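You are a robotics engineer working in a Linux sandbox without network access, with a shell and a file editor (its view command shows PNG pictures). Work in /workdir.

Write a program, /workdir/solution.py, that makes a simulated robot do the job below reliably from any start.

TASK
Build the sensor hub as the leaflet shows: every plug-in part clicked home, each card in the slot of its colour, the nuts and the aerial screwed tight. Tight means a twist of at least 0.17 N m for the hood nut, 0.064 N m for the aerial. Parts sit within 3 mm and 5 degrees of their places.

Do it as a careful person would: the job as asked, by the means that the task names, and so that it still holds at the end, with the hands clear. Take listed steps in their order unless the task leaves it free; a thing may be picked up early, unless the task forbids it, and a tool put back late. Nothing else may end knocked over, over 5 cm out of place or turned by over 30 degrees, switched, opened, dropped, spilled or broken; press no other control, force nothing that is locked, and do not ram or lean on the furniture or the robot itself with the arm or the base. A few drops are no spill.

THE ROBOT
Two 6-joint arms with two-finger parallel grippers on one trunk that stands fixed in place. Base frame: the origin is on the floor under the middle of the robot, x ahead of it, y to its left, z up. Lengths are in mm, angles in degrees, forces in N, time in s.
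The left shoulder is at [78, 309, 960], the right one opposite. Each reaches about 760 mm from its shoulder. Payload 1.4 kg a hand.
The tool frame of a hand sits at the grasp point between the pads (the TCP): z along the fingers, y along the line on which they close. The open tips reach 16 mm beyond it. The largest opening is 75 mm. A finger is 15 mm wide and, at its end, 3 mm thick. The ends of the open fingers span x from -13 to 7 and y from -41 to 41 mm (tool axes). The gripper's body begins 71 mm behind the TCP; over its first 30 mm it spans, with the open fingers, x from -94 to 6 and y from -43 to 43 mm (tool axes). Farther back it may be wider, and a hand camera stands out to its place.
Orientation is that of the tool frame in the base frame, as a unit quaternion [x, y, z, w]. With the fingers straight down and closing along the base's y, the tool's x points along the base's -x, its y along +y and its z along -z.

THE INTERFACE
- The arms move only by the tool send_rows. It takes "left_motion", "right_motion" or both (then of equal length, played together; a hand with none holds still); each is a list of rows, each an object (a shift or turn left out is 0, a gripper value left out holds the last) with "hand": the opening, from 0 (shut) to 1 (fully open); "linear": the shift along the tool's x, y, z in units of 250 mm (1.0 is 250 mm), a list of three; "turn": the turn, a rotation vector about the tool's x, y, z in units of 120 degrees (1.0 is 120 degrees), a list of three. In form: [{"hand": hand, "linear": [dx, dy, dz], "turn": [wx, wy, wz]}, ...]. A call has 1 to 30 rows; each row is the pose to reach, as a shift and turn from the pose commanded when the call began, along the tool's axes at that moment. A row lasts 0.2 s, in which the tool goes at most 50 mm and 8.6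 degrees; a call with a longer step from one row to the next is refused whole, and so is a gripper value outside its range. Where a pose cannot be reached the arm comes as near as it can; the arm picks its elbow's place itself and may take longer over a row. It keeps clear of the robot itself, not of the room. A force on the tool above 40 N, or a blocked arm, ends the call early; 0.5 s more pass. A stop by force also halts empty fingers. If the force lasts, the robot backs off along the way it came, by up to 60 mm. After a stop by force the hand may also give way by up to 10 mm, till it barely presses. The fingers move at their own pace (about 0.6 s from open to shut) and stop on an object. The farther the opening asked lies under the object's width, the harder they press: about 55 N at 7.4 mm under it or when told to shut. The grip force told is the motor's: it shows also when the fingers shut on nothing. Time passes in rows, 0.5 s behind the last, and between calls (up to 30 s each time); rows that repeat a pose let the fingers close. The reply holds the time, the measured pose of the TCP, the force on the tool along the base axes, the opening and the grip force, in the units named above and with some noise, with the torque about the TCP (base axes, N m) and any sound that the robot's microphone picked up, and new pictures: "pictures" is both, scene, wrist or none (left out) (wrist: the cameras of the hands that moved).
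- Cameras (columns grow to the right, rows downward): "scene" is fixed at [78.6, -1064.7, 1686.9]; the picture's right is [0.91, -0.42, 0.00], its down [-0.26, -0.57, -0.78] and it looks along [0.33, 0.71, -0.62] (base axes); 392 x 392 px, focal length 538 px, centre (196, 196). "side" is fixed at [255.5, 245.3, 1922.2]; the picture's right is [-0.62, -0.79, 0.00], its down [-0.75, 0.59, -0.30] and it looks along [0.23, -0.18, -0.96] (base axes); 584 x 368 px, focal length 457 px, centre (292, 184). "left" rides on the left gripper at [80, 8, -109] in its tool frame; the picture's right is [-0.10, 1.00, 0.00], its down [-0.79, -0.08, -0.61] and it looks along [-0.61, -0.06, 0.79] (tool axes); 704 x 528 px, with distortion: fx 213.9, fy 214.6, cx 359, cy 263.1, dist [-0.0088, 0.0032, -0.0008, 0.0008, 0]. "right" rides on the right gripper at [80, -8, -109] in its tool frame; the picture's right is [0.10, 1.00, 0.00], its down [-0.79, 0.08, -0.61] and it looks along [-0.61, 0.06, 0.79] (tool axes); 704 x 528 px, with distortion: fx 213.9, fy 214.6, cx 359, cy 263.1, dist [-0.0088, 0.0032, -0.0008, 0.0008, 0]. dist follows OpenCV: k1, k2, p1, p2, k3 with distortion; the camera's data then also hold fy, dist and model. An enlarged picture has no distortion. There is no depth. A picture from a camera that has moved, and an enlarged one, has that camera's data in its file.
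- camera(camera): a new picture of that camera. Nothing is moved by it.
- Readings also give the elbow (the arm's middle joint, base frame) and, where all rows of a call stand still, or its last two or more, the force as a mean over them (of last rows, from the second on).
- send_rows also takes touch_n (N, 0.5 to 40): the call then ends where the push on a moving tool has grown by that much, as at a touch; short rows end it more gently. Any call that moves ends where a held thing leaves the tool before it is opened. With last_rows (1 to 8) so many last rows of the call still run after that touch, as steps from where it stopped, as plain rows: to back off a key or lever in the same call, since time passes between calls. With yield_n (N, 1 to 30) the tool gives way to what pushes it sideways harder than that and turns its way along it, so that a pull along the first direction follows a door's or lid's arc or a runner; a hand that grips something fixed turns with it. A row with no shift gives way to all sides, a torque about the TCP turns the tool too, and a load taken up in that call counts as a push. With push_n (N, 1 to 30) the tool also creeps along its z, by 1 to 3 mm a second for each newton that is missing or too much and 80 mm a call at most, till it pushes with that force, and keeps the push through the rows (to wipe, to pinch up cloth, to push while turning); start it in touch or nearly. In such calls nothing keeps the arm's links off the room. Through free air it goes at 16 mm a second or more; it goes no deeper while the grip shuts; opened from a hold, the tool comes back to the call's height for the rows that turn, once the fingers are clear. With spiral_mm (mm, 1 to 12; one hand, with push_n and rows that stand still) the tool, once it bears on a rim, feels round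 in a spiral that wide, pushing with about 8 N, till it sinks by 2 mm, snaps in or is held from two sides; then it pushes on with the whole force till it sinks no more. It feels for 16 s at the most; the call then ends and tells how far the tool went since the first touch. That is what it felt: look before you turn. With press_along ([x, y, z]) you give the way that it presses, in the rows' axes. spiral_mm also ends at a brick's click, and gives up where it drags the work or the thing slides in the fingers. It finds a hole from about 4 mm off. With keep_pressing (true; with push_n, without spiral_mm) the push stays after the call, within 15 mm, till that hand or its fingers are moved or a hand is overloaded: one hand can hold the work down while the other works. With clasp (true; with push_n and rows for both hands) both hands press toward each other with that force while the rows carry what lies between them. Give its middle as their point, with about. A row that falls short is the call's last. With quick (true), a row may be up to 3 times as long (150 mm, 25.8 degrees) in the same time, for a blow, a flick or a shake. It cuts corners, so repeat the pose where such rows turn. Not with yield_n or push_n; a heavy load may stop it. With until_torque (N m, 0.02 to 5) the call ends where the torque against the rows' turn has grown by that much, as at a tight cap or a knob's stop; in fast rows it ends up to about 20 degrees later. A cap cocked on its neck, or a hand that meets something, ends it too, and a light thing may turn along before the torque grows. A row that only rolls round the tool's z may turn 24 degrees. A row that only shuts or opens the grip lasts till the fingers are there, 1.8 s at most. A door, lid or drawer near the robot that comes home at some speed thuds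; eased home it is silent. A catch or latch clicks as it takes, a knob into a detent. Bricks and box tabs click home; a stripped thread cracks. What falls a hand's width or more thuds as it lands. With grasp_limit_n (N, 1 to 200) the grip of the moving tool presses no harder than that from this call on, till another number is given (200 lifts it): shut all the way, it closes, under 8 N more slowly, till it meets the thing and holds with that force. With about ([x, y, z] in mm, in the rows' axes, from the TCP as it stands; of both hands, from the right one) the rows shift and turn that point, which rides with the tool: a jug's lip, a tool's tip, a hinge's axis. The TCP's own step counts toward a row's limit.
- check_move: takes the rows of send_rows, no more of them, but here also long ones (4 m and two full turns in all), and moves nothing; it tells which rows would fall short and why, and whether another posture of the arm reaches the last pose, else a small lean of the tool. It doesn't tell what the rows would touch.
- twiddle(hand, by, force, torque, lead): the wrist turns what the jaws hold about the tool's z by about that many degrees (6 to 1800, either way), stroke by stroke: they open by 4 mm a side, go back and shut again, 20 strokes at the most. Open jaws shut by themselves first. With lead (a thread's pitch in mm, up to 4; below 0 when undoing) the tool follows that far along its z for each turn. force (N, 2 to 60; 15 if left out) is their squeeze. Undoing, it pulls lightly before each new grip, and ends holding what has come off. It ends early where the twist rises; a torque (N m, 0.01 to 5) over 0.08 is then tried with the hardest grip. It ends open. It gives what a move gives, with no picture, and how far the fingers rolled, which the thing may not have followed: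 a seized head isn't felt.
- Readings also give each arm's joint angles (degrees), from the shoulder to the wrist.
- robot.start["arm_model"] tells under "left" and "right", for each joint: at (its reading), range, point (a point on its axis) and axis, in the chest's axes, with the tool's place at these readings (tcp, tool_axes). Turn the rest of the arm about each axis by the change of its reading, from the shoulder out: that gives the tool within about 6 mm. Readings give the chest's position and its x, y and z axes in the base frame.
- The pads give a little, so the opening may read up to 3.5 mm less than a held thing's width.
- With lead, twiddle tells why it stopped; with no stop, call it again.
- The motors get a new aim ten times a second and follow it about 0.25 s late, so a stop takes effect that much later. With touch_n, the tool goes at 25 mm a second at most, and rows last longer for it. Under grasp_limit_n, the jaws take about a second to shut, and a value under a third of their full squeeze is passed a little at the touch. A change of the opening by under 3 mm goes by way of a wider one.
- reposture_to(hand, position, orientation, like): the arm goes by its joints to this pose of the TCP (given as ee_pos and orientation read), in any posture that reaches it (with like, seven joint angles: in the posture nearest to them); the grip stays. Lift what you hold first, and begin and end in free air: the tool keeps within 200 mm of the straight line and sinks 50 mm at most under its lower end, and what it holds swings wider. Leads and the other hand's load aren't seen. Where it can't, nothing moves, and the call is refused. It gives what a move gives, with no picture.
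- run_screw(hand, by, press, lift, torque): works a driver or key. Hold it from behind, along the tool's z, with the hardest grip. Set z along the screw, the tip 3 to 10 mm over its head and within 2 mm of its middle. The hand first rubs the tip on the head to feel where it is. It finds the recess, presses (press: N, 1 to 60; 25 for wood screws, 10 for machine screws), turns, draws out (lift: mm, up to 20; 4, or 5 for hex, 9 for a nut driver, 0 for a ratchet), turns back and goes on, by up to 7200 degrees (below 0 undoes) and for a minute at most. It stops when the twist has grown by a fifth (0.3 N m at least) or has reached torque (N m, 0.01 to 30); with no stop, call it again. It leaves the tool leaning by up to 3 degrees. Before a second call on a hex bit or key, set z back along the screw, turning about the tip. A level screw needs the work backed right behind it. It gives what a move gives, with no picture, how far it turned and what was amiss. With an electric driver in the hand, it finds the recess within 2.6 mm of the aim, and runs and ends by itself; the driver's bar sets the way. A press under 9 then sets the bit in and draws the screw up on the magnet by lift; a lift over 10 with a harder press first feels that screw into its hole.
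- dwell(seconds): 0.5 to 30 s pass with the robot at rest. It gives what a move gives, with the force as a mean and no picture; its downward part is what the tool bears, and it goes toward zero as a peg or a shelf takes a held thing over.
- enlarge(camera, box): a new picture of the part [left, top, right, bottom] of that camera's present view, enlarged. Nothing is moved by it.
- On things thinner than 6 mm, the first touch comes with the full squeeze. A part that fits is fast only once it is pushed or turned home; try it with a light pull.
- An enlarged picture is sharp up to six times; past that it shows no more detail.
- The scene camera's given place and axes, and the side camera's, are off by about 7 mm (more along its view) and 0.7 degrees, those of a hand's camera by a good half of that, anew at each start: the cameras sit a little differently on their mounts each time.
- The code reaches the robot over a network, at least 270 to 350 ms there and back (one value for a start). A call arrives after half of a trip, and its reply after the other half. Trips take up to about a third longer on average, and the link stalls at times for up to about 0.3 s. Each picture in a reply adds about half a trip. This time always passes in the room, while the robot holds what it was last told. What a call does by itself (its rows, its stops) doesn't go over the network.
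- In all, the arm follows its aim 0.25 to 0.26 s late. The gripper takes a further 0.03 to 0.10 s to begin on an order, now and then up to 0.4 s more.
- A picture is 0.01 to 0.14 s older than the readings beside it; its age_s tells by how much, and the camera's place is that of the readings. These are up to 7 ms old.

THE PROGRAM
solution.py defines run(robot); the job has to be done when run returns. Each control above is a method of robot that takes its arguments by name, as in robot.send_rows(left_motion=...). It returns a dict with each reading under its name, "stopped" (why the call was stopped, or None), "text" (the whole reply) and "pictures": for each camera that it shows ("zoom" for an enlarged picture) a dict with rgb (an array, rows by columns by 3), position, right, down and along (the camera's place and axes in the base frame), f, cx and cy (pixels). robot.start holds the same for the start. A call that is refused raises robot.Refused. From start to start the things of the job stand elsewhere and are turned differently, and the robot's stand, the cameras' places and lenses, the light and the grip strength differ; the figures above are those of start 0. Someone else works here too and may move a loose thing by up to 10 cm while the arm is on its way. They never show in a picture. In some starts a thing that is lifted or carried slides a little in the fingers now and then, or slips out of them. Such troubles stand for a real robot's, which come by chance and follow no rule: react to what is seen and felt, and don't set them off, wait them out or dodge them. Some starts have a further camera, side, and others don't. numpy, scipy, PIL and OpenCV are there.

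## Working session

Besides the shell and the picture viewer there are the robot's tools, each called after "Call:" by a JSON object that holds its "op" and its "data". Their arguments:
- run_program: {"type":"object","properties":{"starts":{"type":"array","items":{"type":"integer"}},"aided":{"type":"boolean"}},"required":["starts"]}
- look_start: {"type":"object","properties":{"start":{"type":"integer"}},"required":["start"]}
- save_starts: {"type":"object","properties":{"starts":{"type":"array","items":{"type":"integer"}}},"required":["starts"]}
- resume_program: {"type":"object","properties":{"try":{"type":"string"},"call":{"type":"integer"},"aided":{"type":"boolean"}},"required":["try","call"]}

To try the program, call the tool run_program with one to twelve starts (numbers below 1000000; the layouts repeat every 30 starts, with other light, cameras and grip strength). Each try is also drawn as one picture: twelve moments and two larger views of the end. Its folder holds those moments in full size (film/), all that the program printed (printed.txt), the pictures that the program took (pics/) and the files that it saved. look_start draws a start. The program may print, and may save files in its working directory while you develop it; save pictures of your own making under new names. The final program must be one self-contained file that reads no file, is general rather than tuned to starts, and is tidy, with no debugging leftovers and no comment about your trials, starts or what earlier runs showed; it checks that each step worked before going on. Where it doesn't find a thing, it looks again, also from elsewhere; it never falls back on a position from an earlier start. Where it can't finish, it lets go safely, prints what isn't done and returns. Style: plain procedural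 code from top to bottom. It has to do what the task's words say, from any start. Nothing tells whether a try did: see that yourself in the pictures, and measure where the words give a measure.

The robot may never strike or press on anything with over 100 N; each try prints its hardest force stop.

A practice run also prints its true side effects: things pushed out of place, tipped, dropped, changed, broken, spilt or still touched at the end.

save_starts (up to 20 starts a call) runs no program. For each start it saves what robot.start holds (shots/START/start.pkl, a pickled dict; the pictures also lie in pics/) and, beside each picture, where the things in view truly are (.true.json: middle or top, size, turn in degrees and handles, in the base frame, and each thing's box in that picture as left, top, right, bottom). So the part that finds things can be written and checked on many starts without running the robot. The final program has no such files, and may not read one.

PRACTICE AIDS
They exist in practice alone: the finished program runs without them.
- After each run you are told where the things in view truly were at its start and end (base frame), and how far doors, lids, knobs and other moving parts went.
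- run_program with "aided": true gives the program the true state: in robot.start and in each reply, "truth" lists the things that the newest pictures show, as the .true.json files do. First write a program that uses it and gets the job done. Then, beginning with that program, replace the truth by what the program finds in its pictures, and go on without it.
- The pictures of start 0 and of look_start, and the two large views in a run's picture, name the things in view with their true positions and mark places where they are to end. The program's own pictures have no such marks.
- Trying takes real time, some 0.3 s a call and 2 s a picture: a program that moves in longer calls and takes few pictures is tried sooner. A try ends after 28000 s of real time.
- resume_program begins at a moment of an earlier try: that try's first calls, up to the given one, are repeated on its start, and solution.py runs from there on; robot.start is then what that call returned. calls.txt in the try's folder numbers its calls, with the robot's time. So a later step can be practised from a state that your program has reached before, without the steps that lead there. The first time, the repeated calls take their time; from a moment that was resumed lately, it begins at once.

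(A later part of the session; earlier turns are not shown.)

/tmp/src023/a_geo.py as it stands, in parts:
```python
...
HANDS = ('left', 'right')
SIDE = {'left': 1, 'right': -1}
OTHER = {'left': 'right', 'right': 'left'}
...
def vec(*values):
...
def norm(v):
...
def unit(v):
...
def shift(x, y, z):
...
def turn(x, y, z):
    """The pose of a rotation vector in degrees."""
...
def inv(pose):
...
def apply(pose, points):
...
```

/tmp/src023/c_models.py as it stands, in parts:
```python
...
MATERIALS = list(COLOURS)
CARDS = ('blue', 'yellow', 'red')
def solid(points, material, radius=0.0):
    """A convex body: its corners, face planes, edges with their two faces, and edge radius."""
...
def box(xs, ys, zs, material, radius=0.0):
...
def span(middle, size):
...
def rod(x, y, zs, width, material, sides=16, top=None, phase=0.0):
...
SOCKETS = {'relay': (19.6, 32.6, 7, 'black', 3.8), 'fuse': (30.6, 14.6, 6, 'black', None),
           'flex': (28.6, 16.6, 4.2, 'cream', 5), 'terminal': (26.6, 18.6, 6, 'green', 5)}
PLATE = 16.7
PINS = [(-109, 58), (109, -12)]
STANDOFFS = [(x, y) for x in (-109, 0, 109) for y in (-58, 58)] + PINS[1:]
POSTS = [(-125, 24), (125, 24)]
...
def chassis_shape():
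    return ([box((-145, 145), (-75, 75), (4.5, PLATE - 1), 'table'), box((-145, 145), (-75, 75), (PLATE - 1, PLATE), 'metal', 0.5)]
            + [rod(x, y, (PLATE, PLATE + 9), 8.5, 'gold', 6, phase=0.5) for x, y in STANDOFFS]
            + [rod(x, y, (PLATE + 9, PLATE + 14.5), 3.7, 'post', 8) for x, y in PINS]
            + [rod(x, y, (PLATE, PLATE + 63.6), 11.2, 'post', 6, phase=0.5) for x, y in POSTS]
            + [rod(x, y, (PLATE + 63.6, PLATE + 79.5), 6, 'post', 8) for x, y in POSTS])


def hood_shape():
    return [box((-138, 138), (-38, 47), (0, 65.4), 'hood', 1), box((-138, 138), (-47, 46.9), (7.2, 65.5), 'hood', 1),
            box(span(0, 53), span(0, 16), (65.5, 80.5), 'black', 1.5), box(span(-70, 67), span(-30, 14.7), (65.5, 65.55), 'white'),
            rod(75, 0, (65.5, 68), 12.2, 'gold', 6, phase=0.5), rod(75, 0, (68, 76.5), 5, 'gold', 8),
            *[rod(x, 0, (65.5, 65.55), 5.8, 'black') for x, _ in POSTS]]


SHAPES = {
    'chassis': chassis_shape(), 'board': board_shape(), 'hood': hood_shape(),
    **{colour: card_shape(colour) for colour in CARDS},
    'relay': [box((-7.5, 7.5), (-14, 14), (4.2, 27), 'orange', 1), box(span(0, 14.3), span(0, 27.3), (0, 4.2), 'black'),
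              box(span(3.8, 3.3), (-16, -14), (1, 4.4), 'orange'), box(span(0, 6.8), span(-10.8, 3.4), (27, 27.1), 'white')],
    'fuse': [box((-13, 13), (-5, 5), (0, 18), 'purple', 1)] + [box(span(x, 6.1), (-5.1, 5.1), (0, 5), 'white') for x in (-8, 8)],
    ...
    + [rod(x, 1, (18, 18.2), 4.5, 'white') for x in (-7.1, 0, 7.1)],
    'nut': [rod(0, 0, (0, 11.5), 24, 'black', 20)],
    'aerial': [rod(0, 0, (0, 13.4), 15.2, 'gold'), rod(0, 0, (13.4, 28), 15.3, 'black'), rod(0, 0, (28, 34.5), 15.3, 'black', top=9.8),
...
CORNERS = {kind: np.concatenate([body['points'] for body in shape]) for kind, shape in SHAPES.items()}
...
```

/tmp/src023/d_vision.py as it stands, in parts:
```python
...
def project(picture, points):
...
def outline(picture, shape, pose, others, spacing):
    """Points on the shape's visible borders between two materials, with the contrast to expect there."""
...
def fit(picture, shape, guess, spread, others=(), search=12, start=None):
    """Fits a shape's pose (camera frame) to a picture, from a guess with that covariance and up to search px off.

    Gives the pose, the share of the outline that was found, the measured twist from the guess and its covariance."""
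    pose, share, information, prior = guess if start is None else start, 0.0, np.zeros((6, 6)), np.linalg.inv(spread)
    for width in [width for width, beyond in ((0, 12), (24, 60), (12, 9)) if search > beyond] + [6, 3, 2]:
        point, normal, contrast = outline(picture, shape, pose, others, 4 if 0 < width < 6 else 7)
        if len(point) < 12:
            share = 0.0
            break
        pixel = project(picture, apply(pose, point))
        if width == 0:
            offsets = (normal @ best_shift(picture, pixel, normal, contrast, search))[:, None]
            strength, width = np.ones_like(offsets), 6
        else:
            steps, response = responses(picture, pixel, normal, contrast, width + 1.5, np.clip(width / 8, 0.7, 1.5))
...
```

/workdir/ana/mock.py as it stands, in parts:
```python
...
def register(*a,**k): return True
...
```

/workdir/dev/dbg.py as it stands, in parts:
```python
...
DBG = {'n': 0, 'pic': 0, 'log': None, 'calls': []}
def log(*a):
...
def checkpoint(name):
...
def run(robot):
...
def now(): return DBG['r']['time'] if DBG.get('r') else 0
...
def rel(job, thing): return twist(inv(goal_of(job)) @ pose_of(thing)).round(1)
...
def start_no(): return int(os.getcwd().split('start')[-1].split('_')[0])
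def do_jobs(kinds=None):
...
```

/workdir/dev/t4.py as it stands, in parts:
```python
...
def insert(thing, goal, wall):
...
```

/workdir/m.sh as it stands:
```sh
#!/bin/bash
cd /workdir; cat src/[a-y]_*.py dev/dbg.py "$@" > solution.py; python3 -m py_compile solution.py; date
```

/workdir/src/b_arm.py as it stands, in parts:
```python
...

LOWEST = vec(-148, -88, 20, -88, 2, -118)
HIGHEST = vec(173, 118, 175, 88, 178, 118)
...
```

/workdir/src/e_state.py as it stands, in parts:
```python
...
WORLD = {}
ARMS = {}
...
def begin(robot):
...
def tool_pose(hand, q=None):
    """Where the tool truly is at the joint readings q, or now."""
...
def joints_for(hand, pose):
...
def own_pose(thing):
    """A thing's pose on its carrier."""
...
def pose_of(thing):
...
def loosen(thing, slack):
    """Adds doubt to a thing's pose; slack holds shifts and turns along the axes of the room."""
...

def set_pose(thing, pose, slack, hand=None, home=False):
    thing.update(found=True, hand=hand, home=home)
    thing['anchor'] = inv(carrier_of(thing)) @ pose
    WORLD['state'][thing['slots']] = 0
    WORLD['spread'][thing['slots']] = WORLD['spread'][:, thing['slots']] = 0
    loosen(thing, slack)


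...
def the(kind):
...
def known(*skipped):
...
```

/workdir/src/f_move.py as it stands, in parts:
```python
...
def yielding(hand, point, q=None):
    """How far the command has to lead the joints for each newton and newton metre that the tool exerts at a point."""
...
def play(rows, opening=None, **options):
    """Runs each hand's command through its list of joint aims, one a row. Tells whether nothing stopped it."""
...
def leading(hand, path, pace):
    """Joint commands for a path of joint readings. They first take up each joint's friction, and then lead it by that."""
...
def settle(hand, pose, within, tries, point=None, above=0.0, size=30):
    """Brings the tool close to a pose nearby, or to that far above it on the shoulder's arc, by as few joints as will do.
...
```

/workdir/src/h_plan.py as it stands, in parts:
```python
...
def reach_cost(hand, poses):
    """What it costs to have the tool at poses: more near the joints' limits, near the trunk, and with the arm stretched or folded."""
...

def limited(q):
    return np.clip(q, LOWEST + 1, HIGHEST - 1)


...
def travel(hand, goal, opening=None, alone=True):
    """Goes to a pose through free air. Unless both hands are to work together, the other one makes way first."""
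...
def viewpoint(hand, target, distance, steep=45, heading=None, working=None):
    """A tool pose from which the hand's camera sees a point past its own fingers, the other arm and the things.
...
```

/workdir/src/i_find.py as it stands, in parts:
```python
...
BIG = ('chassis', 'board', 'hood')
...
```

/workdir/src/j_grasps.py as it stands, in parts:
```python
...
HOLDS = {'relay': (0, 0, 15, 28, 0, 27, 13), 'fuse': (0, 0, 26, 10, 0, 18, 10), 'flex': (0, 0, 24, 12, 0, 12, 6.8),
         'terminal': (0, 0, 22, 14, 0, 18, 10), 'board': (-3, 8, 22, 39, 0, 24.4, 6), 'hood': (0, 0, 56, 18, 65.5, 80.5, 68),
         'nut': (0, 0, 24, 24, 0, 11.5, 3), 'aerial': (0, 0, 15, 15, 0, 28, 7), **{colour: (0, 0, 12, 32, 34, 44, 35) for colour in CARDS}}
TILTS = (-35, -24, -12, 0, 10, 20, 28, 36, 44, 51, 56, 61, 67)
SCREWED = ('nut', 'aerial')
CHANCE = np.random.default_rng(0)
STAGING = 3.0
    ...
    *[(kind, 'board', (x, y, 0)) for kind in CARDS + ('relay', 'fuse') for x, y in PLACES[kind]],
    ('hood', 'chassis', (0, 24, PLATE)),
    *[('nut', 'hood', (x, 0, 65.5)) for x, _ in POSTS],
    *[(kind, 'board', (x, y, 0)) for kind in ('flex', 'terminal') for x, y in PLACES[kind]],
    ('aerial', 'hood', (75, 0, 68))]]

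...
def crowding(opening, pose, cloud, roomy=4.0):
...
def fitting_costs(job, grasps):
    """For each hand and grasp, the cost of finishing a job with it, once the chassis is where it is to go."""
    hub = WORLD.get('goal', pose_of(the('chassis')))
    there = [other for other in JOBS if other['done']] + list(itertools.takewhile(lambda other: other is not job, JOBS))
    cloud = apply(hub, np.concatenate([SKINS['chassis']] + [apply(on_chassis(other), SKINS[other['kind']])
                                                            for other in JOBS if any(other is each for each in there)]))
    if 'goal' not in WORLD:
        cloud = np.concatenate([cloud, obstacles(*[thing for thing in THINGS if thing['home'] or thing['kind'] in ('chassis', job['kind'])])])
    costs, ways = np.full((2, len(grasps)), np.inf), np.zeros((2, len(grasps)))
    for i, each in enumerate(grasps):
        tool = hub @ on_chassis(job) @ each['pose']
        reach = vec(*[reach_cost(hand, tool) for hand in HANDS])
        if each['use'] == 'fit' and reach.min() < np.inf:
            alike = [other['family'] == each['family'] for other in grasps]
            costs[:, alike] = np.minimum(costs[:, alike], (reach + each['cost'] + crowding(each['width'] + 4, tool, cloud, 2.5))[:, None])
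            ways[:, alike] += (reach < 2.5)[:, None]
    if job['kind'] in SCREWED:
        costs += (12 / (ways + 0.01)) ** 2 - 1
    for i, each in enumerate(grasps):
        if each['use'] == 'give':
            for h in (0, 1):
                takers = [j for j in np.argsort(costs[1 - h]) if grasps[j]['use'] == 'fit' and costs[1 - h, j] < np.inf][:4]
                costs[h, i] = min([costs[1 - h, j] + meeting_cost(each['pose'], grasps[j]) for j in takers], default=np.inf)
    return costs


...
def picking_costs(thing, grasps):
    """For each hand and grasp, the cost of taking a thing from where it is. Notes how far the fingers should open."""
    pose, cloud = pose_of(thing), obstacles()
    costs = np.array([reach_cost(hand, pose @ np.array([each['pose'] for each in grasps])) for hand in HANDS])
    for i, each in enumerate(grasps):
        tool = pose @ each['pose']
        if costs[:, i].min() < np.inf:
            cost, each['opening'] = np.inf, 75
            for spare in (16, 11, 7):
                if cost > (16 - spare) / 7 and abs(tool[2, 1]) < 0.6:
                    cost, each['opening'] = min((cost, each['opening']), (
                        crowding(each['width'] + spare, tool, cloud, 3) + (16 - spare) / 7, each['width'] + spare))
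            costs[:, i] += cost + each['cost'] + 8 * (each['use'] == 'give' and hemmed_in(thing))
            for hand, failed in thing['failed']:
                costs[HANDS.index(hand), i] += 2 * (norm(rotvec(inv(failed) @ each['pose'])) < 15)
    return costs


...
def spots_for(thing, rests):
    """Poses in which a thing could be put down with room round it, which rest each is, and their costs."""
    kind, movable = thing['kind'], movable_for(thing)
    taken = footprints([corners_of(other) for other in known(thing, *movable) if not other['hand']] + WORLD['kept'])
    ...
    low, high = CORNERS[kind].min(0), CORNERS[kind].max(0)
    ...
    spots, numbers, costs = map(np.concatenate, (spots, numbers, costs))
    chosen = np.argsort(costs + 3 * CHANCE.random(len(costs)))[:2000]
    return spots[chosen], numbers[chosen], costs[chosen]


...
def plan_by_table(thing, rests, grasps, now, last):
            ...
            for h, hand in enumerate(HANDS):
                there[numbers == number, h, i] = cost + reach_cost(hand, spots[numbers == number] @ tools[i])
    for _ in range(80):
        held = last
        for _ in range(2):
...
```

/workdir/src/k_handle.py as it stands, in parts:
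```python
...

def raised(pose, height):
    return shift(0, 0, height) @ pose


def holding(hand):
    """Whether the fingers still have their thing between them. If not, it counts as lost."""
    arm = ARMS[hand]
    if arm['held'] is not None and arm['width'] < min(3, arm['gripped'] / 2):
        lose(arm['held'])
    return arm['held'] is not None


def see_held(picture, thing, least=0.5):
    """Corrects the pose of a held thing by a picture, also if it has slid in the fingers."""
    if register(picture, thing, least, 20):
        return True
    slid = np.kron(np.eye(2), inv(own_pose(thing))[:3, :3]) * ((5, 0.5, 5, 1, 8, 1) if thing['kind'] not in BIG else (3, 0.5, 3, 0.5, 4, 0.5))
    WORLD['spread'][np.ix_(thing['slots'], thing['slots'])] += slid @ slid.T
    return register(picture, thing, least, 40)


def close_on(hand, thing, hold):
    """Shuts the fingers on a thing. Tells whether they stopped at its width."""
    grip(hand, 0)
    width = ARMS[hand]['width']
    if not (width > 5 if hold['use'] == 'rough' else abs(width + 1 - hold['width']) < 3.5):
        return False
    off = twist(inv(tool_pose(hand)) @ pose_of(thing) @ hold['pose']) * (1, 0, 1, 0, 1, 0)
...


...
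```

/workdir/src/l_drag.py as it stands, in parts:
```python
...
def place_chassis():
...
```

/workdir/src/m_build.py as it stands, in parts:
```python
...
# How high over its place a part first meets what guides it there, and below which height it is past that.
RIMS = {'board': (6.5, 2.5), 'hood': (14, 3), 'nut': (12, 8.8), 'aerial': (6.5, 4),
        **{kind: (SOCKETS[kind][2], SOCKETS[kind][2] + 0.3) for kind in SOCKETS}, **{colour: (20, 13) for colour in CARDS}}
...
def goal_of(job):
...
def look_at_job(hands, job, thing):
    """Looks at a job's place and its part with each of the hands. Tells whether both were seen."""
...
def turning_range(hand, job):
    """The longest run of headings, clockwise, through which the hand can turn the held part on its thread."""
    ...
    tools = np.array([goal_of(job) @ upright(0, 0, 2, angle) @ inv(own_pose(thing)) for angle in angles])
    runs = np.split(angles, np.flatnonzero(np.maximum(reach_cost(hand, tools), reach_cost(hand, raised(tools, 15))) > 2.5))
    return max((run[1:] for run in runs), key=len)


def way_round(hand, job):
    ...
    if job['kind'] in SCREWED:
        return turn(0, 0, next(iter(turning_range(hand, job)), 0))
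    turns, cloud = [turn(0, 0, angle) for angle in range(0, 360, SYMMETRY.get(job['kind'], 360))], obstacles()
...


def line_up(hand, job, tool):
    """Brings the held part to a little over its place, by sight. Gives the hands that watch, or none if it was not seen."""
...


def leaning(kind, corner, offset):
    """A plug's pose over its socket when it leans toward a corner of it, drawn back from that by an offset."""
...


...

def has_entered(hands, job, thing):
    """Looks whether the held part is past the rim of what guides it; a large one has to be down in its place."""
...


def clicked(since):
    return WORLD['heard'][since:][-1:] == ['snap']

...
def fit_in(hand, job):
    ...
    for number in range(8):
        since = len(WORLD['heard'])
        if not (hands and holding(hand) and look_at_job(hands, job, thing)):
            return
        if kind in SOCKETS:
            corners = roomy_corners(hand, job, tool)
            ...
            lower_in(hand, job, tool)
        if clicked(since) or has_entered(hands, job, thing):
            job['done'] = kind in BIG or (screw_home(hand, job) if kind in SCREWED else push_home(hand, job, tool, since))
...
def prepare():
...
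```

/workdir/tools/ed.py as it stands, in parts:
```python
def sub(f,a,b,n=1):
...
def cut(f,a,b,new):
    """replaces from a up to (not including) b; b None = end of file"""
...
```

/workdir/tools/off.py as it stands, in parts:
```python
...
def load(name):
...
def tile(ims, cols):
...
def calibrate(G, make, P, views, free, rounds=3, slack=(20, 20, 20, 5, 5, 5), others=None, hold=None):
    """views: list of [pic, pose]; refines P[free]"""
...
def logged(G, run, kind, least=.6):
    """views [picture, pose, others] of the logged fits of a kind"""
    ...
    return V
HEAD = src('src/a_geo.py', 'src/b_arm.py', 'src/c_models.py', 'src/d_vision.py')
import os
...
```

View /workdir/v/a.png

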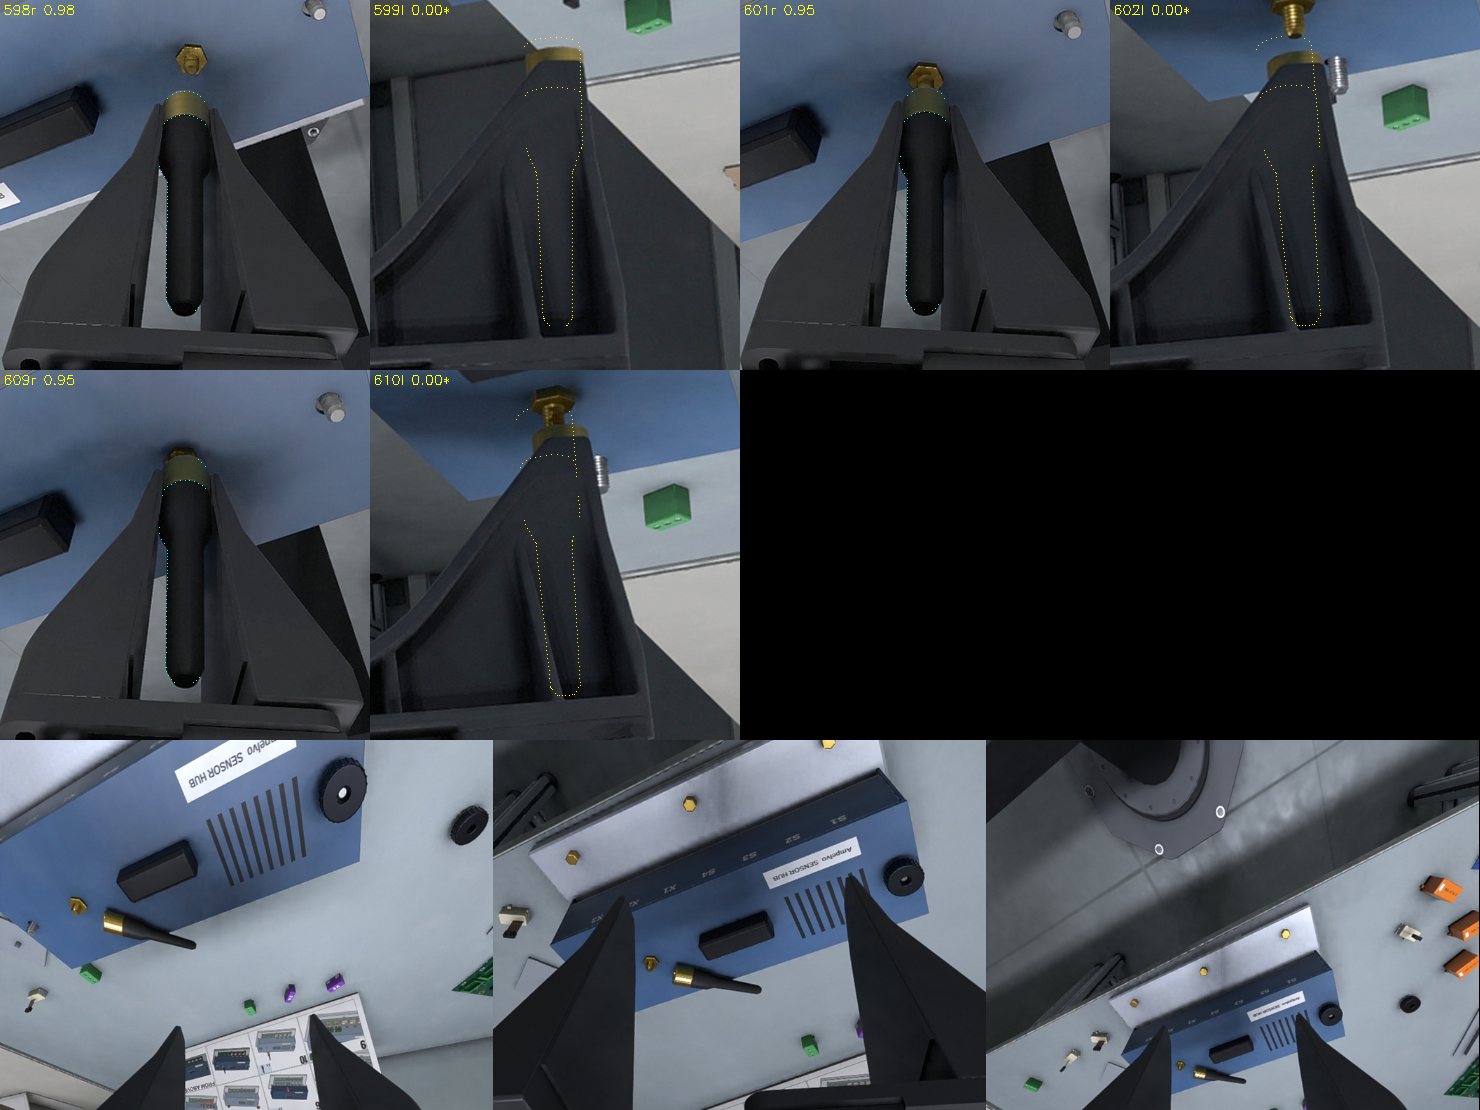

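```bash
cd /workdir; export OMP_NUM_THREADS=1; cp -r src /tmp/src024; python3 - <<'E'
exec(open('tools/ed.py').read())
cut('src/c_models.py','def hood_shape():','SHAPES = {','''def hood_shape():
    return [box((-138, 138), (-46.8, 46.8), (11.5, LID), 'hood', 0.5), box((-137, 137), (44, 46.85), (0, LID - 3), 'hood', 0.5),
            *[box(span(x, 3), (-46.9, 46.9), (0, LID - 3), 'hood', 0.5) for x in (-136.55, 136.55)],
            box(span(0, 54), span(0, 16.6), (LID, LID + 15.5), 'black', 1.5), box(span(-70, 67), span(-30, 14.3), (LID, LID + 0.05), 'white'),
            rod(75, 0, (LID, LID + 3), 12, 'gold', 6, phase=0.5), rod(75, 0, (LID + 3, LID + 10), 5, 'gold', 8),
            *[rod(x, 0, (LID, LID + 0.05), 5.2, 'black') for x, _ in POSTS]]


''')
sub('src/c_models.py','PLATE = 16.7\n','PLATE = 16.7\nLID = 65\n')
sub('src/j_grasps.py',"'hood': (0, 0, 56, 18, 65.5, 80.5, 68)","'hood': (0, 0, 56, 18, LID, LID + 16, LID + 3)")
sub('src/j_grasps.py',"(x, 0, 65.5)","(x, 0, LID)")
sub('src/j_grasps.py',"(75, 0, 68)","(75, 0, LID + 3)")
sub('src/b_arm.py',"vec(-148, -88, 20,","vec(-148, -88, 30,")
sub('src/d_vision.py',"""        point, normal, contrast = outline(picture, shape, pose, others, 4 if 0 < width < 6 else 7)
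""","""        for spacing in (4 if 0 < width < 6 else 7, 2):
            point, normal, contrast = outline(picture, shape, pose, others, spacing)
            if len(point) > 24:
                break
""")
E
cat tools/ed.py; cat > ana/cal4.py <<'E'
import sys; sys.path.insert(0,'/workdir/tools'); from off import *
exec(HEAD); G=globals()
make=lambda P:[rod(0,0,(P['z0'],P['H']),P['D'],'black',20),rod(0,0,(0,P['z0']),P['d'],'black',16)]
P=dict(z0=2,H=12,D=24,d=14)
V=logged(G,'024_start168','nut',.6); V=[v for v in V if v[0]['f']/v[1][2,3]>2.5]; print(len(V))
ims=[]
for v in V:
    d,T=v[0],v[1]; c=apply(T,vec(0,0,6)); el=abs(unit(c)@T[:3,2])
    ims.append((el,d,c))
ims.sort(key=lambda x:x[0]); o=[]
for el,d,c in ims[:8]:
    u=project(d,c); r=18*d['f']/c[2]; k=180/r
    o.append(np.rot90(cv2.warpAffine((255*(d['rgb']/255.)**(1/2.2)).astype('u1'),np.array([[k,0,180-k*u[0]],[0,k,180-k*u[1]]]),(360,360),flags=cv2.INTER_CUBIC),2)); print(round(el,2),d['name'])
out('a',tile(o,4))
E
python3 ana/cal4.py
```

```text
def sub(f,a,b,n=1):
    f='/workdir/'+f; s=open(f).read(); assert a in s,(f,a); open(f,'w').write(s.replace(a,b) if n==0 else s.replace(a,b,n))
def cut(f,a,b,new):
    """replaces from a up to (not including) b; b None = end of file"""
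    f='/workdir/'+f; s=open(f).read(); i=s.index(a); j=len(s) if b is None else s.index(b,i+1); open(f,'w').write(s[:i]+new+s[j:])
99
0.22 024_start168/p0189
0.44 024_start168/p0362
0.45 024_start168/p0265
0.45 024_start168/p0232
0.45 024_start168/p0330
0.46 024_start168/p0187
0.47 024_start168/p0221
0.47 024_start168/p0330
```

View /workdir/v/a.png

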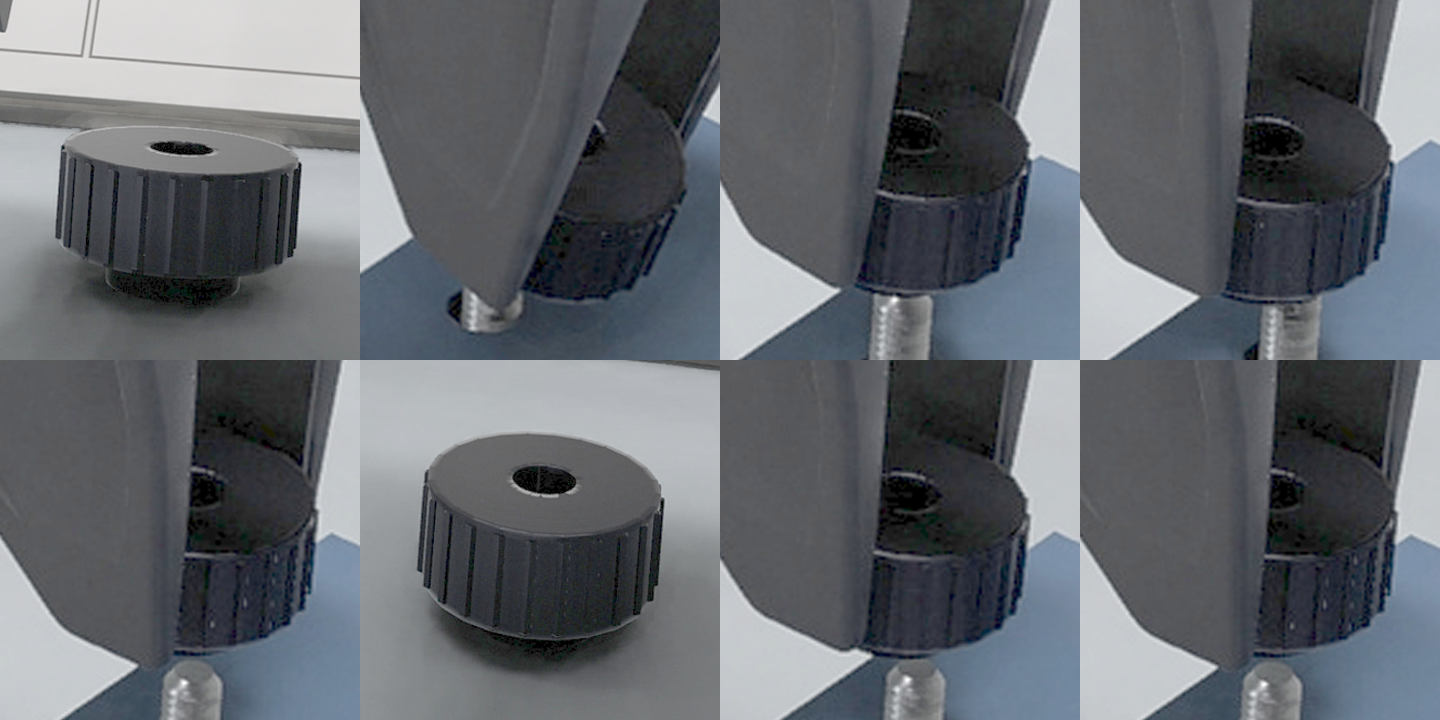

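```bash
cd /workdir; export OMP_NUM_THREADS=1; python3 - <<'E'
import json,glob
for f in sorted(glob.glob('/workdir/shots/*/pics/*scene*.true.json'))[:2]:
  d=json.load(open(f)); d=d if isinstance(d,list) else d.get('things',d)
  for t in d[:3]: print({k:v for k,v in t.items() if k not in('box',)})
E
cat > ana/cal5.py <<'E'
import sys; sys.path.insert(0,'/workdir/tools'); from off import *
exec(HEAD); G=globals()
def moved(shape,T): return [{**solid(apply(T,b['points']),MATERIALS[b['material']],b['radius'])} for b in shape]
def base(P): return ([box((-145,145),(-75,75),(4.5,PLATE-1),'table'),box((-145,145),(-75,75),(PLATE-1,PLATE),'metal',.5)]
   +[rod(x,y,(PLATE,PLATE+P['so']),8.5,'gold',6,phase=.5) for x,y in STANDOFFS]
   +[rod(x,y,(PLATE,PLATE+P['sh']),P['pw'],'post',6,phase=.5) for x,y in POSTS]
   +[rod(x,y,(PLATE+P['sh'],PLATE+P['c0']),P['sd'],'post',8) for x,y in POSTS]+[rod(x,y,(PLATE+P['c0'],PLATE+P['c1']),P['sd'],'post',8,top=3.5) for x,y in POSTS])
P=dict(so=9,sh=63.6,pw=11.2,c0=77.5,c1=79.5,sd=6,hz=1.5,hx=0,hy=24)
if sys.argv[1]=='h':
    V=[v for v in logged(G,'024_start168','chassis',.6) if int(v[0]['name'][-4:])>176]; V=V[::max(1,len(V)//30)]; print(len(V))
    for v in V: v[2]=[o for o in v[2] if o[0] is not SHAPES['hood']]
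    calibrate(G,lambda P:base(P)+moved(SHAPES['hood'],shift(P['hx'],P['hy'],PLATE+P['hz'])),P,V,['hz','hx','hy','c0','c1','sd'],3,(3,3,3,1,1,1))
else:
    V=[v for v in logged(G,'024_start7','chassis',.7) if v[0]['f']/v[1][2,3]>1.5]; V=V[::max(1,len(V)//40)]; print(len(V))
    calibrate(G,base,P,V,['so','sh','pw','c0','c1','sd'],3,(3,3,3,1,1,1))
E
(python3 ana/cal5.py h | tail -1) & python3 ana/cal5.py c | tail -1; wait
```

```text
{'name': 'hub chassis', 'centre': [580.0, 40.0, 786.0], 'size': [290.0, 150.0, 93.0], 'yaw': -90.0, 'tilt': 0, 'foot_top_z': [740.0, 833.0]}
{'name': 'main board', 'centre': [715.0, 348.0, 763.0], 'size': [230.0, 130.0, 26.0], 'yaw': 7.0, 'tilt': 4, 'foot_top_z': [740.0, 786.0]}
{'name': 'hub hood', 'centre': [645.0, -275.0, 780.0], 'size': [276.0, 94.0, 81.0], 'yaw': -90.0, 'tilt': 0, 'foot_top_z': [740.0, 821.0]}
{'name': 'hub chassis', 'centre': [493.0, 100.0, 786.0], 'size': [290.0, 150.0, 93.0], 'yaw': -91.0, 'tilt': 0, 'foot_top_z': [740.0, 833.0]}
{'name': 'main board', 'centre': [559.0, 392.0, 765.0], 'size': [230.0, 130.0, 26.0], 'yaw': -99.0, 'tilt': 0, 'foot_top_z': [752.0, 778.0]}
{'name': 'hub hood', 'centre': [509.0, -136.0, 780.0], 'size': [276.0, 94.0, 81.0], 'yaw': -176.0, 'tilt': 0, 'foot_top_z': [740.0, 821.0]}
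so=8.84, sh=63.06, pw=11.44, c0=76.50, c1=78.63, sd=6.03
hz=2.61, hx=-0.35, hy=23.46, c0=76.30, c1=80.19, sd=5.92
```

```bash
cd /workdir; export OMP_NUM_THREADS=1; python3 - <<'E'
exec(open('tools/ed.py').read())
sub('src/c_models.py',"""            + [rod(x, y, (PLATE, PLATE + 63.6), 11.2, 'post', 6, phase=0.5) for x, y in POSTS]
            + [rod(x, y, (PLATE + 63.6, PLATE + 79.5), 6, 'post', 8) for x, y in POSTS])""","""            + [rod(x, y, (PLATE, PLATE + 63.2), 11.4, 'post', 6, phase=0.5) for x, y in POSTS]
            + [rod(x, y, (PLATE + 63.2, PLATE + 76.4), 6, 'post', 8) for x, y in POSTS]
            + [rod(x, y, (PLATE + 76.4, PLATE + 79), 6, 'post', 8, top=3.5) for x, y in POSTS])""")
sub('src/c_models.py',"'nut': [rod(0, 0, (0, 11.5), 24, 'black', 20)],","'nut': [rod(0, 0, (4, 14), 24.2, 'black', 20), rod(0, 0, (0, 4), 13, 'black')],")
sub('src/j_grasps.py',"'nut': (0, 0, 24, 24, 0, 11.5, 3)","'nut': (0, 0, 24, 24, 0, 14, 3.5)")
sub('src/j_grasps.py',"('hood', 'chassis', (0, 24, PLATE)),","('hood', 'chassis', (0, 24, PLATE + 1.8)),")
cut('src/j_grasps.py',"    for _ in range(80):\n        held = last",None,'''    for _ in range(250):
        held, stages = last, []
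        for _ in range(2):
            onward = (there + own + held).reshape(len(spots), -1)
            via = there + (onward.min(1) + price + STAGING)[:, None, None]
            stages.insert(0, (via, onward, held < last))
            held = np.minimum(last, via.min(0))
        total = now + via.min(0)
        h, i = taken = np.unravel_index(np.argmin(total), total.shape)
        visits = []
        for via, onward, staged in stages:
            spot = np.argmin(via[:, taken[0], taken[1]])
            visits.append((spot, taken[1]))
            taken = np.unravel_index(np.argmin(onward[spot]), last.shape)
            visits.append((spot, taken[1]))
            if not staged[taken]:
                break
        if np.isinf(total[h, i]) or checked >= set(visits):
            return total[h, i], HANDS[h], grasps[i], spots[visits[0][0]]
        for spot, j in set(visits) - checked:
            cost = crowding(grasps[j]['width'] + 14, spots[spot] @ tools[j] @ shift(0, 0, -3), cloud, 6)
            there[spot, :, j] += cost * (cost > 0.3)
            price[np.linalg.norm((spots - spots[spot])[:, :2, 3], axis=1) < 30] += 0.2 * (cost > 1)
        checked |= set(visits)
    return np.inf, None, None, None
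''')
sub('src/j_grasps.py',"costs + 3 * CHANCE.random(len(costs))","costs + 7 * CHANCE.random(len(costs))")
sub('src/j_grasps.py',"""    costs = np.array([reach_cost(hand, pose @ np.array([each['pose'] for each in grasps])) for hand in HANDS])
    for i, each in enumerate(grasps):
        tool = pose @ each['pose']
""","""    tools = pose @ np.array([each['pose'] for each in grasps])
    costs = np.array([approach_cost(hand, tools) for hand in HANDS])
    for i, (each, tool) in enumerate(zip(grasps, tools)):
""")
sub('src/j_grasps.py',"cost + reach_cost(hand, spots[numbers == number] @ tools[i])","cost + approach_cost(hand, spots[numbers == number] @ tools[i])")
sub('src/j_grasps.py',"reach = vec(*[reach_cost(hand, tool) for hand in HANDS])","reach = vec(*[approach_cost(hand, tool) for hand in HANDS])")
sub('src/h_plan.py',"def limited(q):","""def raised(pose, height):
    return shift(0, 0, height) @ pose


def approach_cost(hand, poses):
    \"\"\"What it costs to bring the tool down to poses from above.\"\"\"
    return np.maximum(reach_cost(hand, poses), reach_cost(hand, raised(poses, 20)))


def limited(q):""")
sub('src/k_handle.py',"""def raised(pose, height):
    return shift(0, 0, height) @ pose


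""","")
cut('src/k_handle.py',"def see_held(","def close_on(",'''def see_held(picture, thing, least=0.5):
    """Corrects the pose of a held thing by a picture. A good view also finds it after it has slid in the fingers."""
    if register(picture, thing, least, 20):
        return True
    big, before = thing['kind'] in BIG, WORLD['spread'].copy()
    if big or picture['hand'] == thing['hand']:
        slid = np.kron(np.eye(2), inv(own_pose(thing))[:3, :3]) * ((3, 0.5, 3, 0.5, 4, 0.5) if big else (4, 0.5, 4, 1, 8, 1))
        WORLD['spread'][np.ix_(thing['slots'], thing['slots'])] += slid @ slid.T
        if register(picture, thing, least + 0.17, 40):
            return True
    WORLD['spread'] = before
    return False


''')
E
cat ana/mock.py | head -70; sed -n 1,150p src/i_find.py | grep -n "nut" 
```

```text
# kinematic dry run of the whole program from a surveyed state: ana/mock.py run...
import sys,time; sys.path.insert(0,'/workdir/tools'); from off import *
exec(src(*sorted(f[9:] for f in glob.glob('/workdir/src/[a-y]_*.py'))))
V='-v' in sys.argv
class Fake:
    Refused=type('Refused',(Exception,),{})
    def __init__(s): s.q={h:ARMS[h]['q'].copy() for h in HANDS}; s.w={h:75 for h in HANDS}; s.t=0; s.n=0; s.pics=0; s.next={}; s.worst=(99,'')
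    def reply(s,text=''):
        s.n+=1; s.t+=.85; r={'text':text,'stopped':None}
        for h in HANDS: r.update({h+'_ee_pos':apply(shoulder(h),chain(h,s.q[h])[:3,3]),h+'_joint angles':np.insert(s.q[h],2,0),h+'_grip_width':s.w[h]})
        return r
    def reposture_to(s,**k): return s.reply()
    def twiddle(s,hand,**k): s.t+=60; return s.reply('the twist rose')
    def send_rows(s,**k):
        for h in HANDS:
            rows=k.get(h+'_motion')
            if rows:
                assert len(rows)<=30; n=len(rows); last=np.eye(4)
                for r in rows:
                    P=from_twist(np.r_[np.array(r.get('linear',(0,0,0)))*250,np.array(r.get('turn',(0,0,0)))*120]); d=twist(inv(last)@P); last=P
                    assert k.get('quick') or norm(d[:3])<=50 and norm(d[3:])<=8.6,d
                    if 'hand' in r: s.w[h]=r['hand']*75 if r['hand']>0 else s.next.get(h,10)
                if 'linear' in rows[0] and not PUSH[0]: s.q[h]=np.clip(NEXTQ.pop(h,ARMS[h]['aim']),LOWEST,HIGHEST)
        s.t+=.2*n; return s.reply('heard: snap' if PUSH[0] else '')
PUSH=[0]; LOG=[]
def say(*a): LOG.append(' '.join(map(str,a))); V and print(f'  {R.t:.0f}',*a)
def snap(hand,p,m=0): R.pics+=1; R.t+=.8; return {}
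def register(*a,**k): return True
def confirm(h,t): R.pics+=1; return True
def discover(h):
    R.pics+=1
    for t in THINGS: t['found']='anchor' in t
def survey(done,views=None): return []
def look_round(*a): pass
def wrapf(name,f): 
    g=globals()[name]; globals()[name]=lambda *a,**k: f(g,*a,**k)
def f(g,hand,thing,hold): R.next[hand]=hold['width']-1; r=g(hand,thing,hold); R.next.pop(hand); return r
wrapf('close_on',f)
def f(g,*a): PUSH[0]=1; r=g(*a); PUSH[0]=0; return r
wrapf('push_home',f)
def f(g,hand,pose,*a,**k): r=g(hand,pose,*a,**k); R.q[hand]=np.clip(joints_for(hand,pose),LOWEST,HIGHEST); take_readings(R.reply()); return r
wrapf('bear',f)
def f(g,hand,path,*a,**k): NEXTQ[hand]=path[-1]; return g(hand,path,*a,**k)
NEXTQ={}
wrapf('leading',f)
def f(g,hand,job,tool):
    c=g(hand,job,tool); k=job['kind']; gap=min(clearance(gripper(ARMS[hand]['width']),tool(RIMS[k][0]-1,leaning(k,c[0],o)),obstacles(),5) for o in (0,3.5)); gap<2.5 and say(f'gap{gap:.1f}'); return c
wrapf('roomy_corners',f)
def f(g,hand,job): r=turning_range(hand,job); say(f'S{np.ptp(r) if len(r) else 0}'); R.t+=150; return True
wrapf('screw_home',f)
def tl(P): return f"{180-lean_of(P):.0f}"
def f(g,hand,thing,hold):
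    P=pose_of(thing)@hold['pose']; say(f"{thing['kind']}:{hand[0]}{hold['use'][0]}{tl(P)}/{hold['width']:.0f}"+(f" at {place_of(thing).round()} open {hold['opening']-hold['width']:.0f} q {joints_for(hand,P).round()}" if V else '')); return g(hand,thing,hold)
wrapf('pick',f)
def f(g,hand,spot): say('>'+(f'{spot[:2,3].round()} {joints_for(hand,spot@inv(own_pose(ARMS[hand]["held"]))).round()}' if V else '')); return g(hand,spot)
wrapf('put_down',f)
def f(g,giver,job):
    r=g(giver,job); say(f"H{'' if r else 'FAIL'}{tl(inv(own_pose(the(job['kind']))))}/{ARMS[OTHER[giver]].get('hold',{}).get('width')}"); return r
wrapf('hand_over',f)
def f(g,way): a=pose_of(the('chassis')); g(way); b=pose_of(the('chassis')); say(f"DRAG{a[:2,3].round()}{yaw_of(a):.0f}>{b[:2,3].round()}{yaw_of(b):.0f}({hub_cost(*b[:2,3],yaw_of(b)):.1f})")
wrapf('drag',f)
def f(g,hand,goal):
    path=g(hand,goal); qs=np.concatenate([np.linspace(a,b,8) for a,b in zip([ARMS[hand]['q']]+path,path)]); cloud=np.concatenate([obstacles(),arm_points(OTHER[hand])]); L=load_of(hand)
    gap=min(clearance(L,tool_pose(hand,q),cloud,10) for q in qs[::2]) if '-c' in sys.argv else 9
    if gap<2: say(f'!route{gap:.0f}')
    return path
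wrapf('route',f)
def f(g,*a,**k): r=g(*a,**k); r is None and say('!noview'); return r
wrapf('viewpoint',f)
for run in [a for a in sys.argv[1:] if a[0]!='-']:
11:        'aerial': 'black', 'nut': 'black', **{colour: colour for colour in CARDS}}
27:    elif kind in ('nut', 'aerial'):
102:            yaws = range(0, 1 if kind in ('nut', 'aerial') and number == 0 else 360, 12)
```

```bash
cd /workdir; export OMP_NUM_THREADS=1; python3 - <<'E'
exec(open('tools/ed.py').read())
f='src/m_build.py'
sub(f,"'hood': (14, 3), 'nut': (12, 8.8), 'aerial': (6.5, 4),","'hood': (13, 3.5), 'nut': (9.5, 7.6), 'aerial': (5.5, 3.8),")
cut(f,"def line_up(","def leaning(",'''def watching(hand, job, tool):
    """Brings the other hand to where its camera sees the job from another side. Gives the hands that see it."""
    kind = job['kind']
    target = apply(goal_of(job), vec(80 * SIDE[hand], 0, CORNERS[kind][:, 2].max()) if kind in BIG else vec(0, 0, RIMS[kind][0] + 5))
    view = viewpoint(OTHER[hand], target, 240 if kind in BIG else 210, 55, working=joints_for(hand, tool(0)))
    if view is None:
        return [hand]
    travel(OTHER[hand], view, 75, alone=False)
    return [hand, OTHER[hand]]


def line_up(hand, job, tool):
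    """Brings the held part to a little over its place, by sight. Gives the hands that watch, or none if it is gone."""
    kind, thing = job['kind'], ARMS[hand]['held']
    heights = (100, 55, 22) if kind == 'hood' else (90, 45, 16) if kind == 'board' else RIMS[kind][0] + vec(35, 9)
    loosen(the('chassis'), (0.3, 0.3, 0, 0, 0, 0.1))
    travel(hand, tool(heights[0]))
    hands = watching(hand, job, tool) if kind not in SOCKETS and holding(hand) else [hand]
    for height in heights[1:]:
        seen = holding(hand) and look_at_job(hands, job, thing)
        if holding(hand) and hands == [hand] and (not seen or doubt_of(thing) > 1.6):
            hands = watching(hand, job, tool)
            seen = look_at_job(hands, job, thing)
        if not seen:
            return []
        settle(hand, tool(height), 2, 2, goal_of(job)[:3, 3])
    return hands


''')
cut(f,"def has_entered(","def clicked(",'''def is_caught(hand, job):
    """Tugs a part that stands on a stud to and fro, which also leads it over the stud's middle. Tells whether it stays put."""
    thing, point, here = ARMS[hand]['held'], goal_of(job)[:3, 3], tool_pose(hand)
    way, ends = 8 * unit((point - pose_of(thing)[:3, 3]) * (1, 1, 0)), []
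    for tug in (way, -way):
        play({hand: leading(hand, [joints_for(hand, shift(*tug) @ here)], 3) - 2.5 * yielding(hand, point)[:, 2]})
        ends.append(pose_of(thing)[:2, 3])
    play({hand: leading(hand, [joints_for(hand, here)], 4) - 2.5 * yielding(hand, point)[:, 2]})
    return norm(ends[0] - ends[1]) < 6


def has_entered(hands, job, thing):
    """Looks whether the held part is past the rim of what guides it; a large one has to be down in its place."""
    kind, (rim, past) = job['kind'], RIMS[job['kind']]
    loosen(thing, (1, 1, 2, 1, 1, 1) if kind in BIG else (0.3, 0.3, 0.4, 0.5, 0.5, 0.5))
    if not look_at_job(hands, job, thing) and kind in BIG:
        return False
    points = CORNERS[kind] * (1, 1, 0) * (kind in BIG)
    off = apply(inv(goal_of(job)) @ pose_of(thing), points) - points
    height, aside = off[:, 2].max(), np.linalg.norm(off[:, :2], axis=1).max()
    return height < past and aside < 2 + min(rim - height, 7) / 2


''')
sub(f,"""        since = len(WORLD['heard'])
        if not (hands and""","""        since = len(WORLD['heard'])
        if number == 1 and hands == [hand]:
            hands = watching(hand, job, tool)
        if not (hands and""")
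sub(f,"if clicked(since) or has_entered(hands, job, thing):","if clicked(since) or ((kind not in SCREWED or is_caught(hand, job)) and has_entered(hands, job, thing)):")
sub(f,"return turn(0, 0, next(iter(turning_range(hand, job)), 0))","return turn(0, 0, next(iter(turning_range(hand, job)), 0) - 6)")
sub(f,"np.maximum(reach_cost(hand, tools), reach_cost(hand, raised(tools, 15))) > 2.5","approach_cost(hand, tools) > 2.5")
sub('src/e_state.py',"def set_pose(","""def doubt_of(thing):
    \"\"\"How far off a thing may be on its carrier, in the direction in which that is least known.\"\"\"
    return np.sqrt(np.linalg.eigvalsh(WORLD['spread'][np.ix_(thing['slots'][:3], thing['slots'][:3])]).max())


def set_pose(""")
sub('ana/mock.py',"def f(g,hand,job): r=turning_range","def is_caught(*a): R.t+=6; return True\ndef doubt_of(t): return 1\ndef f(g,hand,job): r=turning_range")
E
sed -n '72,100p' ana/mock.py; (timeout 560 python3 ana/mock.py 024_168 024_74 > /tmp/m1.txt 2>&1 &  timeout 560 python3 ana/mock.py 024_169 024_62 > /tmp/m2.txt 2>&1; wait); cat /tmp/m1.txt /tmp/m2.txt | cut -c1-1200
```

```text
for run in [a for a in sys.argv[1:] if a[0]!='-']:
    run=run.replace('_','_start'); w,a,t,_=pickle.load(open(sorted(glob.glob(f'/workdir/runs/{run}/ck_[rs][eu]*.pkl'))[0],'rb'))
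    WORLD.clear(); WORLD.update(w,kept=[]); ARMS.update(a); THINGS[:]=t; LOG.clear(); t0=time.time()
    for h in HANDS: ARMS[h].update(q=joints_for(h,PARKED[h]),synced=False,width=75,stuck=np.zeros(6))
    for j in JOBS: j['done']=False
    R=WORLD['robot']=Fake(); place_chassis()
    for job in JOBS:
        do_job(job)
        if not job['done']: say('NOT:'+job['kind']+('' if all('anchor' in t for t in things_of(job['kind'])) else '(unseen)'))
        if not job['done'] and job['kind'] in BIG: ARMS['left']['held']=None; set_pose(the(job['kind']),goal_of(job),np.zeros(6),home=True)
    print(run,f'cpu {time.time()-t0:.0f} time {R.t:.0f} calls {R.n} pics {R.pics}',' '.join(LOG) if not V else '')
024_start168 cpu 71 time 1539 calls 433 pics 178 relay:lf0/15 > flex:rf0/12 > flex:rf10/12 > flex:lf0/24 > nut:lf0/24 > DRAG[577.  87.]-90>[412.  -0.]-90(0.0) board:lr51/44 > board:lf20/22 blue:lg10/56 H28/32 yellow:lf6/32 red:lc0/33 > red:lg0/56 H20/12 relay:lf28/28 relay:lf20/15 relay:lf20/28 fuse:lf51/10 > fuse:lf20/10 fuse:lr44/25 > fuse:lf10/10 hood:rf28/56 nut:lf0/24 S240 nut:rr51/24 > nut:rf0/24 S235 flex:lf0/12 flex:rf10/12 flex:rf0/12 flex:rf51/24 terminal:rf28/22 terminal:rf0/14 > terminal:rf0/14 NOT:terminal aerial:rf0/15 S235
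024_start74 cpu 168 time 1564 calls 524 pics 202 yellow:lc10/32 > relay:lf0/15 > fuse:lf0/26 > flex:rf0/24 > flex:rf0/12 > flex:rf0/24 > terminal:rf20/14 > terminal:lf0/22 > terminal:lf0/14 > nut:rr0/24 > DRAG[604. 134.]-89>[420.  20.]-90(0.9) NOT:board blue:lf49/32 yellow:lg0/56 H28/12 red:lg20/56 H20/12 relay:lf28/28 relay:lf20/15 relay:lf36/28 > relay:lf20/15 fuse:lf20/10 fuse:rf20/26 hood:rf36/56 nut:rf0/24 > nut:rf0/24 > nut:rf0/24 > nut:rf0/24 > nut:rf0/24 > nut:rf0/24 > nut:rf0/24 > nut:rf0/24 > nut:rf0/24 > nut:rf0/24 > NOT:nut nut:rf0/24 S235 flex:rf20/12 flex:rf10/12 flex:rf0/12 NOT:flex(unseen) terminal:rf0/14 terminal:lf0/14 terminal:lf10/14 aerial:rf0/15 S240
024_start169 cpu 102 time 1702 calls 503 pics 202 relay:rf10/28 > fuse:rf0/10 > flex:rf28/12 > flex:lf0/12 > flex:rf0/12 > terminal:rf0/14 > terminal:rf20/22 > terminal:rf0/22 > nut:rr20/24 > DRAG[660. -83.]-79>[ 468. -200.]-90(7.4) relay:rf20/15 > flex:rf20/24 > nut:lf0/24 > board:lf36/22 > board:rf36/22 blue:lf26/32 yellow:lg1/56 H10/12 red:lg10/56 H10/12 relay:lf0/15 > relay:rf0/28 relay:rf20/15 relay:rf44/15 fuse:rf0/10 fuse:rr51/25 > fuse:rf0/10 hood:rr67/52 > hood:rf36/56 nut:rf0/24 S50 nut:lf0/24 > nut:rf0/24 S235 flex:rf0/12 flex:rf28/24 flex:rf0/12 NOT:flex terminal:rf0/14 terminal:rf0/14 terminal:rf0/14 aerial:rf1/15 S240
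024_start62 cpu 76 time 1543 calls 430 pics 178 relay:rf10/28 > flex:rf0/12 > flex:rf0/24 > flex:lf0/12 > terminal:rf0/14 > terminal:rf0/14 > nut:lf0/24 > DRAG[578.  91.]-90>[420. -20.]-90(0.0) board:lf35/22 blue:lc10/33 > blue:lg0/56 H20/12 yellow:lg1/56 H20/12 red:lf10/12 relay:rf0/28 relay:lf28/15 relay:lf28/15 fuse:rf28/26 fuse:lf20/10 hood:rf61/56 nut:lf0/24 S240 nut:lf0/24 > nut:rf0/24 S235 flex:lf0/12 flex:rf0/12 flex:rf0/12 flex:rf28/24 terminal:rf0/14 terminal:rf10/14 terminal:rf0/14 aerial:rf1/15 S240
```

```bash
cd /workdir; export OMP_NUM_THREADS=1; cat >> dev/dbg.py <<'E'
_is_caught = is_caught
def is_caught(hand, job):
    global play
    inner, seen = play, [rel(job, ARMS[hand]['held'])[:3]]
    def play(*a, **k): r = inner(*a, **k); seen.append(rel(job, ARMS[hand]['held'])[:3]); return r
    try: r = _is_caught(hand, job)
    finally: play = inner
    log(f"t{now():.0f} is_caught {r} span {norm((seen[1] - seen[2])[:2]):.1f}", *seen); log(f"NOTE tug{norm((seen[1] - seen[2])[:2]):.1f}h{seen[-1][2]:.1f}"); return r
E
cat > dev/t11.py <<'E'
def main(robot):
    n = start_no(); DBG['cap'] = 1200
    begin(robot); log(os.getcwd()); prepare(); checkpoint('survey')
    place_chassis(); checkpoint('placed')
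    do_jobs(('board', 'fuse') + CARDS if n < 210 else ('board', 'hood', 'flex', 'terminal') if n < 240 else ('hood', 'nut', 'aerial'))
E
./m.sh dev/t11.py; python3 ana/drydbg.py 2>&1 | tail -3; rm -rf /tmp/mk; mkdir /tmp/mk; cp -r src /tmp/mk/; sed "s#exec(src(\*sorted(f\[9:\] for f in glob.glob('/workdir/src/\[a-y\]_\*.py'))))#exec(''.join(open(f).read() for f in sorted(glob.glob('/tmp/mk/src/[a-y]_*.py'))))#" ana/mock.py > /tmp/mk/mock.py; 
cat > bgmock.sh <<'E'
#!/bin/bash
# bgmock.sh run... : mock of a frozen copy of src in the background, results in /tmp/mk/out_*.txt
export OMP_NUM_THREADS=1 OPENBLAS_NUM_THREADS=1; rm -rf /tmp/mk; mkdir /tmp/mk; cp -r /workdir/src /tmp/mk/
sed "s#^exec(src(.*#exec(''.join(open(f).read() for f in sorted(glob.glob('/tmp/mk/src/[a-y]_*.py'))))#" /workdir/ana/mock.py > /tmp/mk/mock.py
printf '%s\n' "$@" | nohup setsid xargs -P 2 -I{} sh -c 'python3 /tmp/mk/mock.py -c {} > /tmp/mk/out_{}.txt 2>&1' > /dev/null 2>&1 &
E
chmod +x bgmock.sh; ./bgmock.sh 023_{70,71,72,73,76,77,78,79,120,125,126,127} 024_{60,75}
```

```text
t 1018 cpu 91 not:
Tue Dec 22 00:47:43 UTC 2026
```

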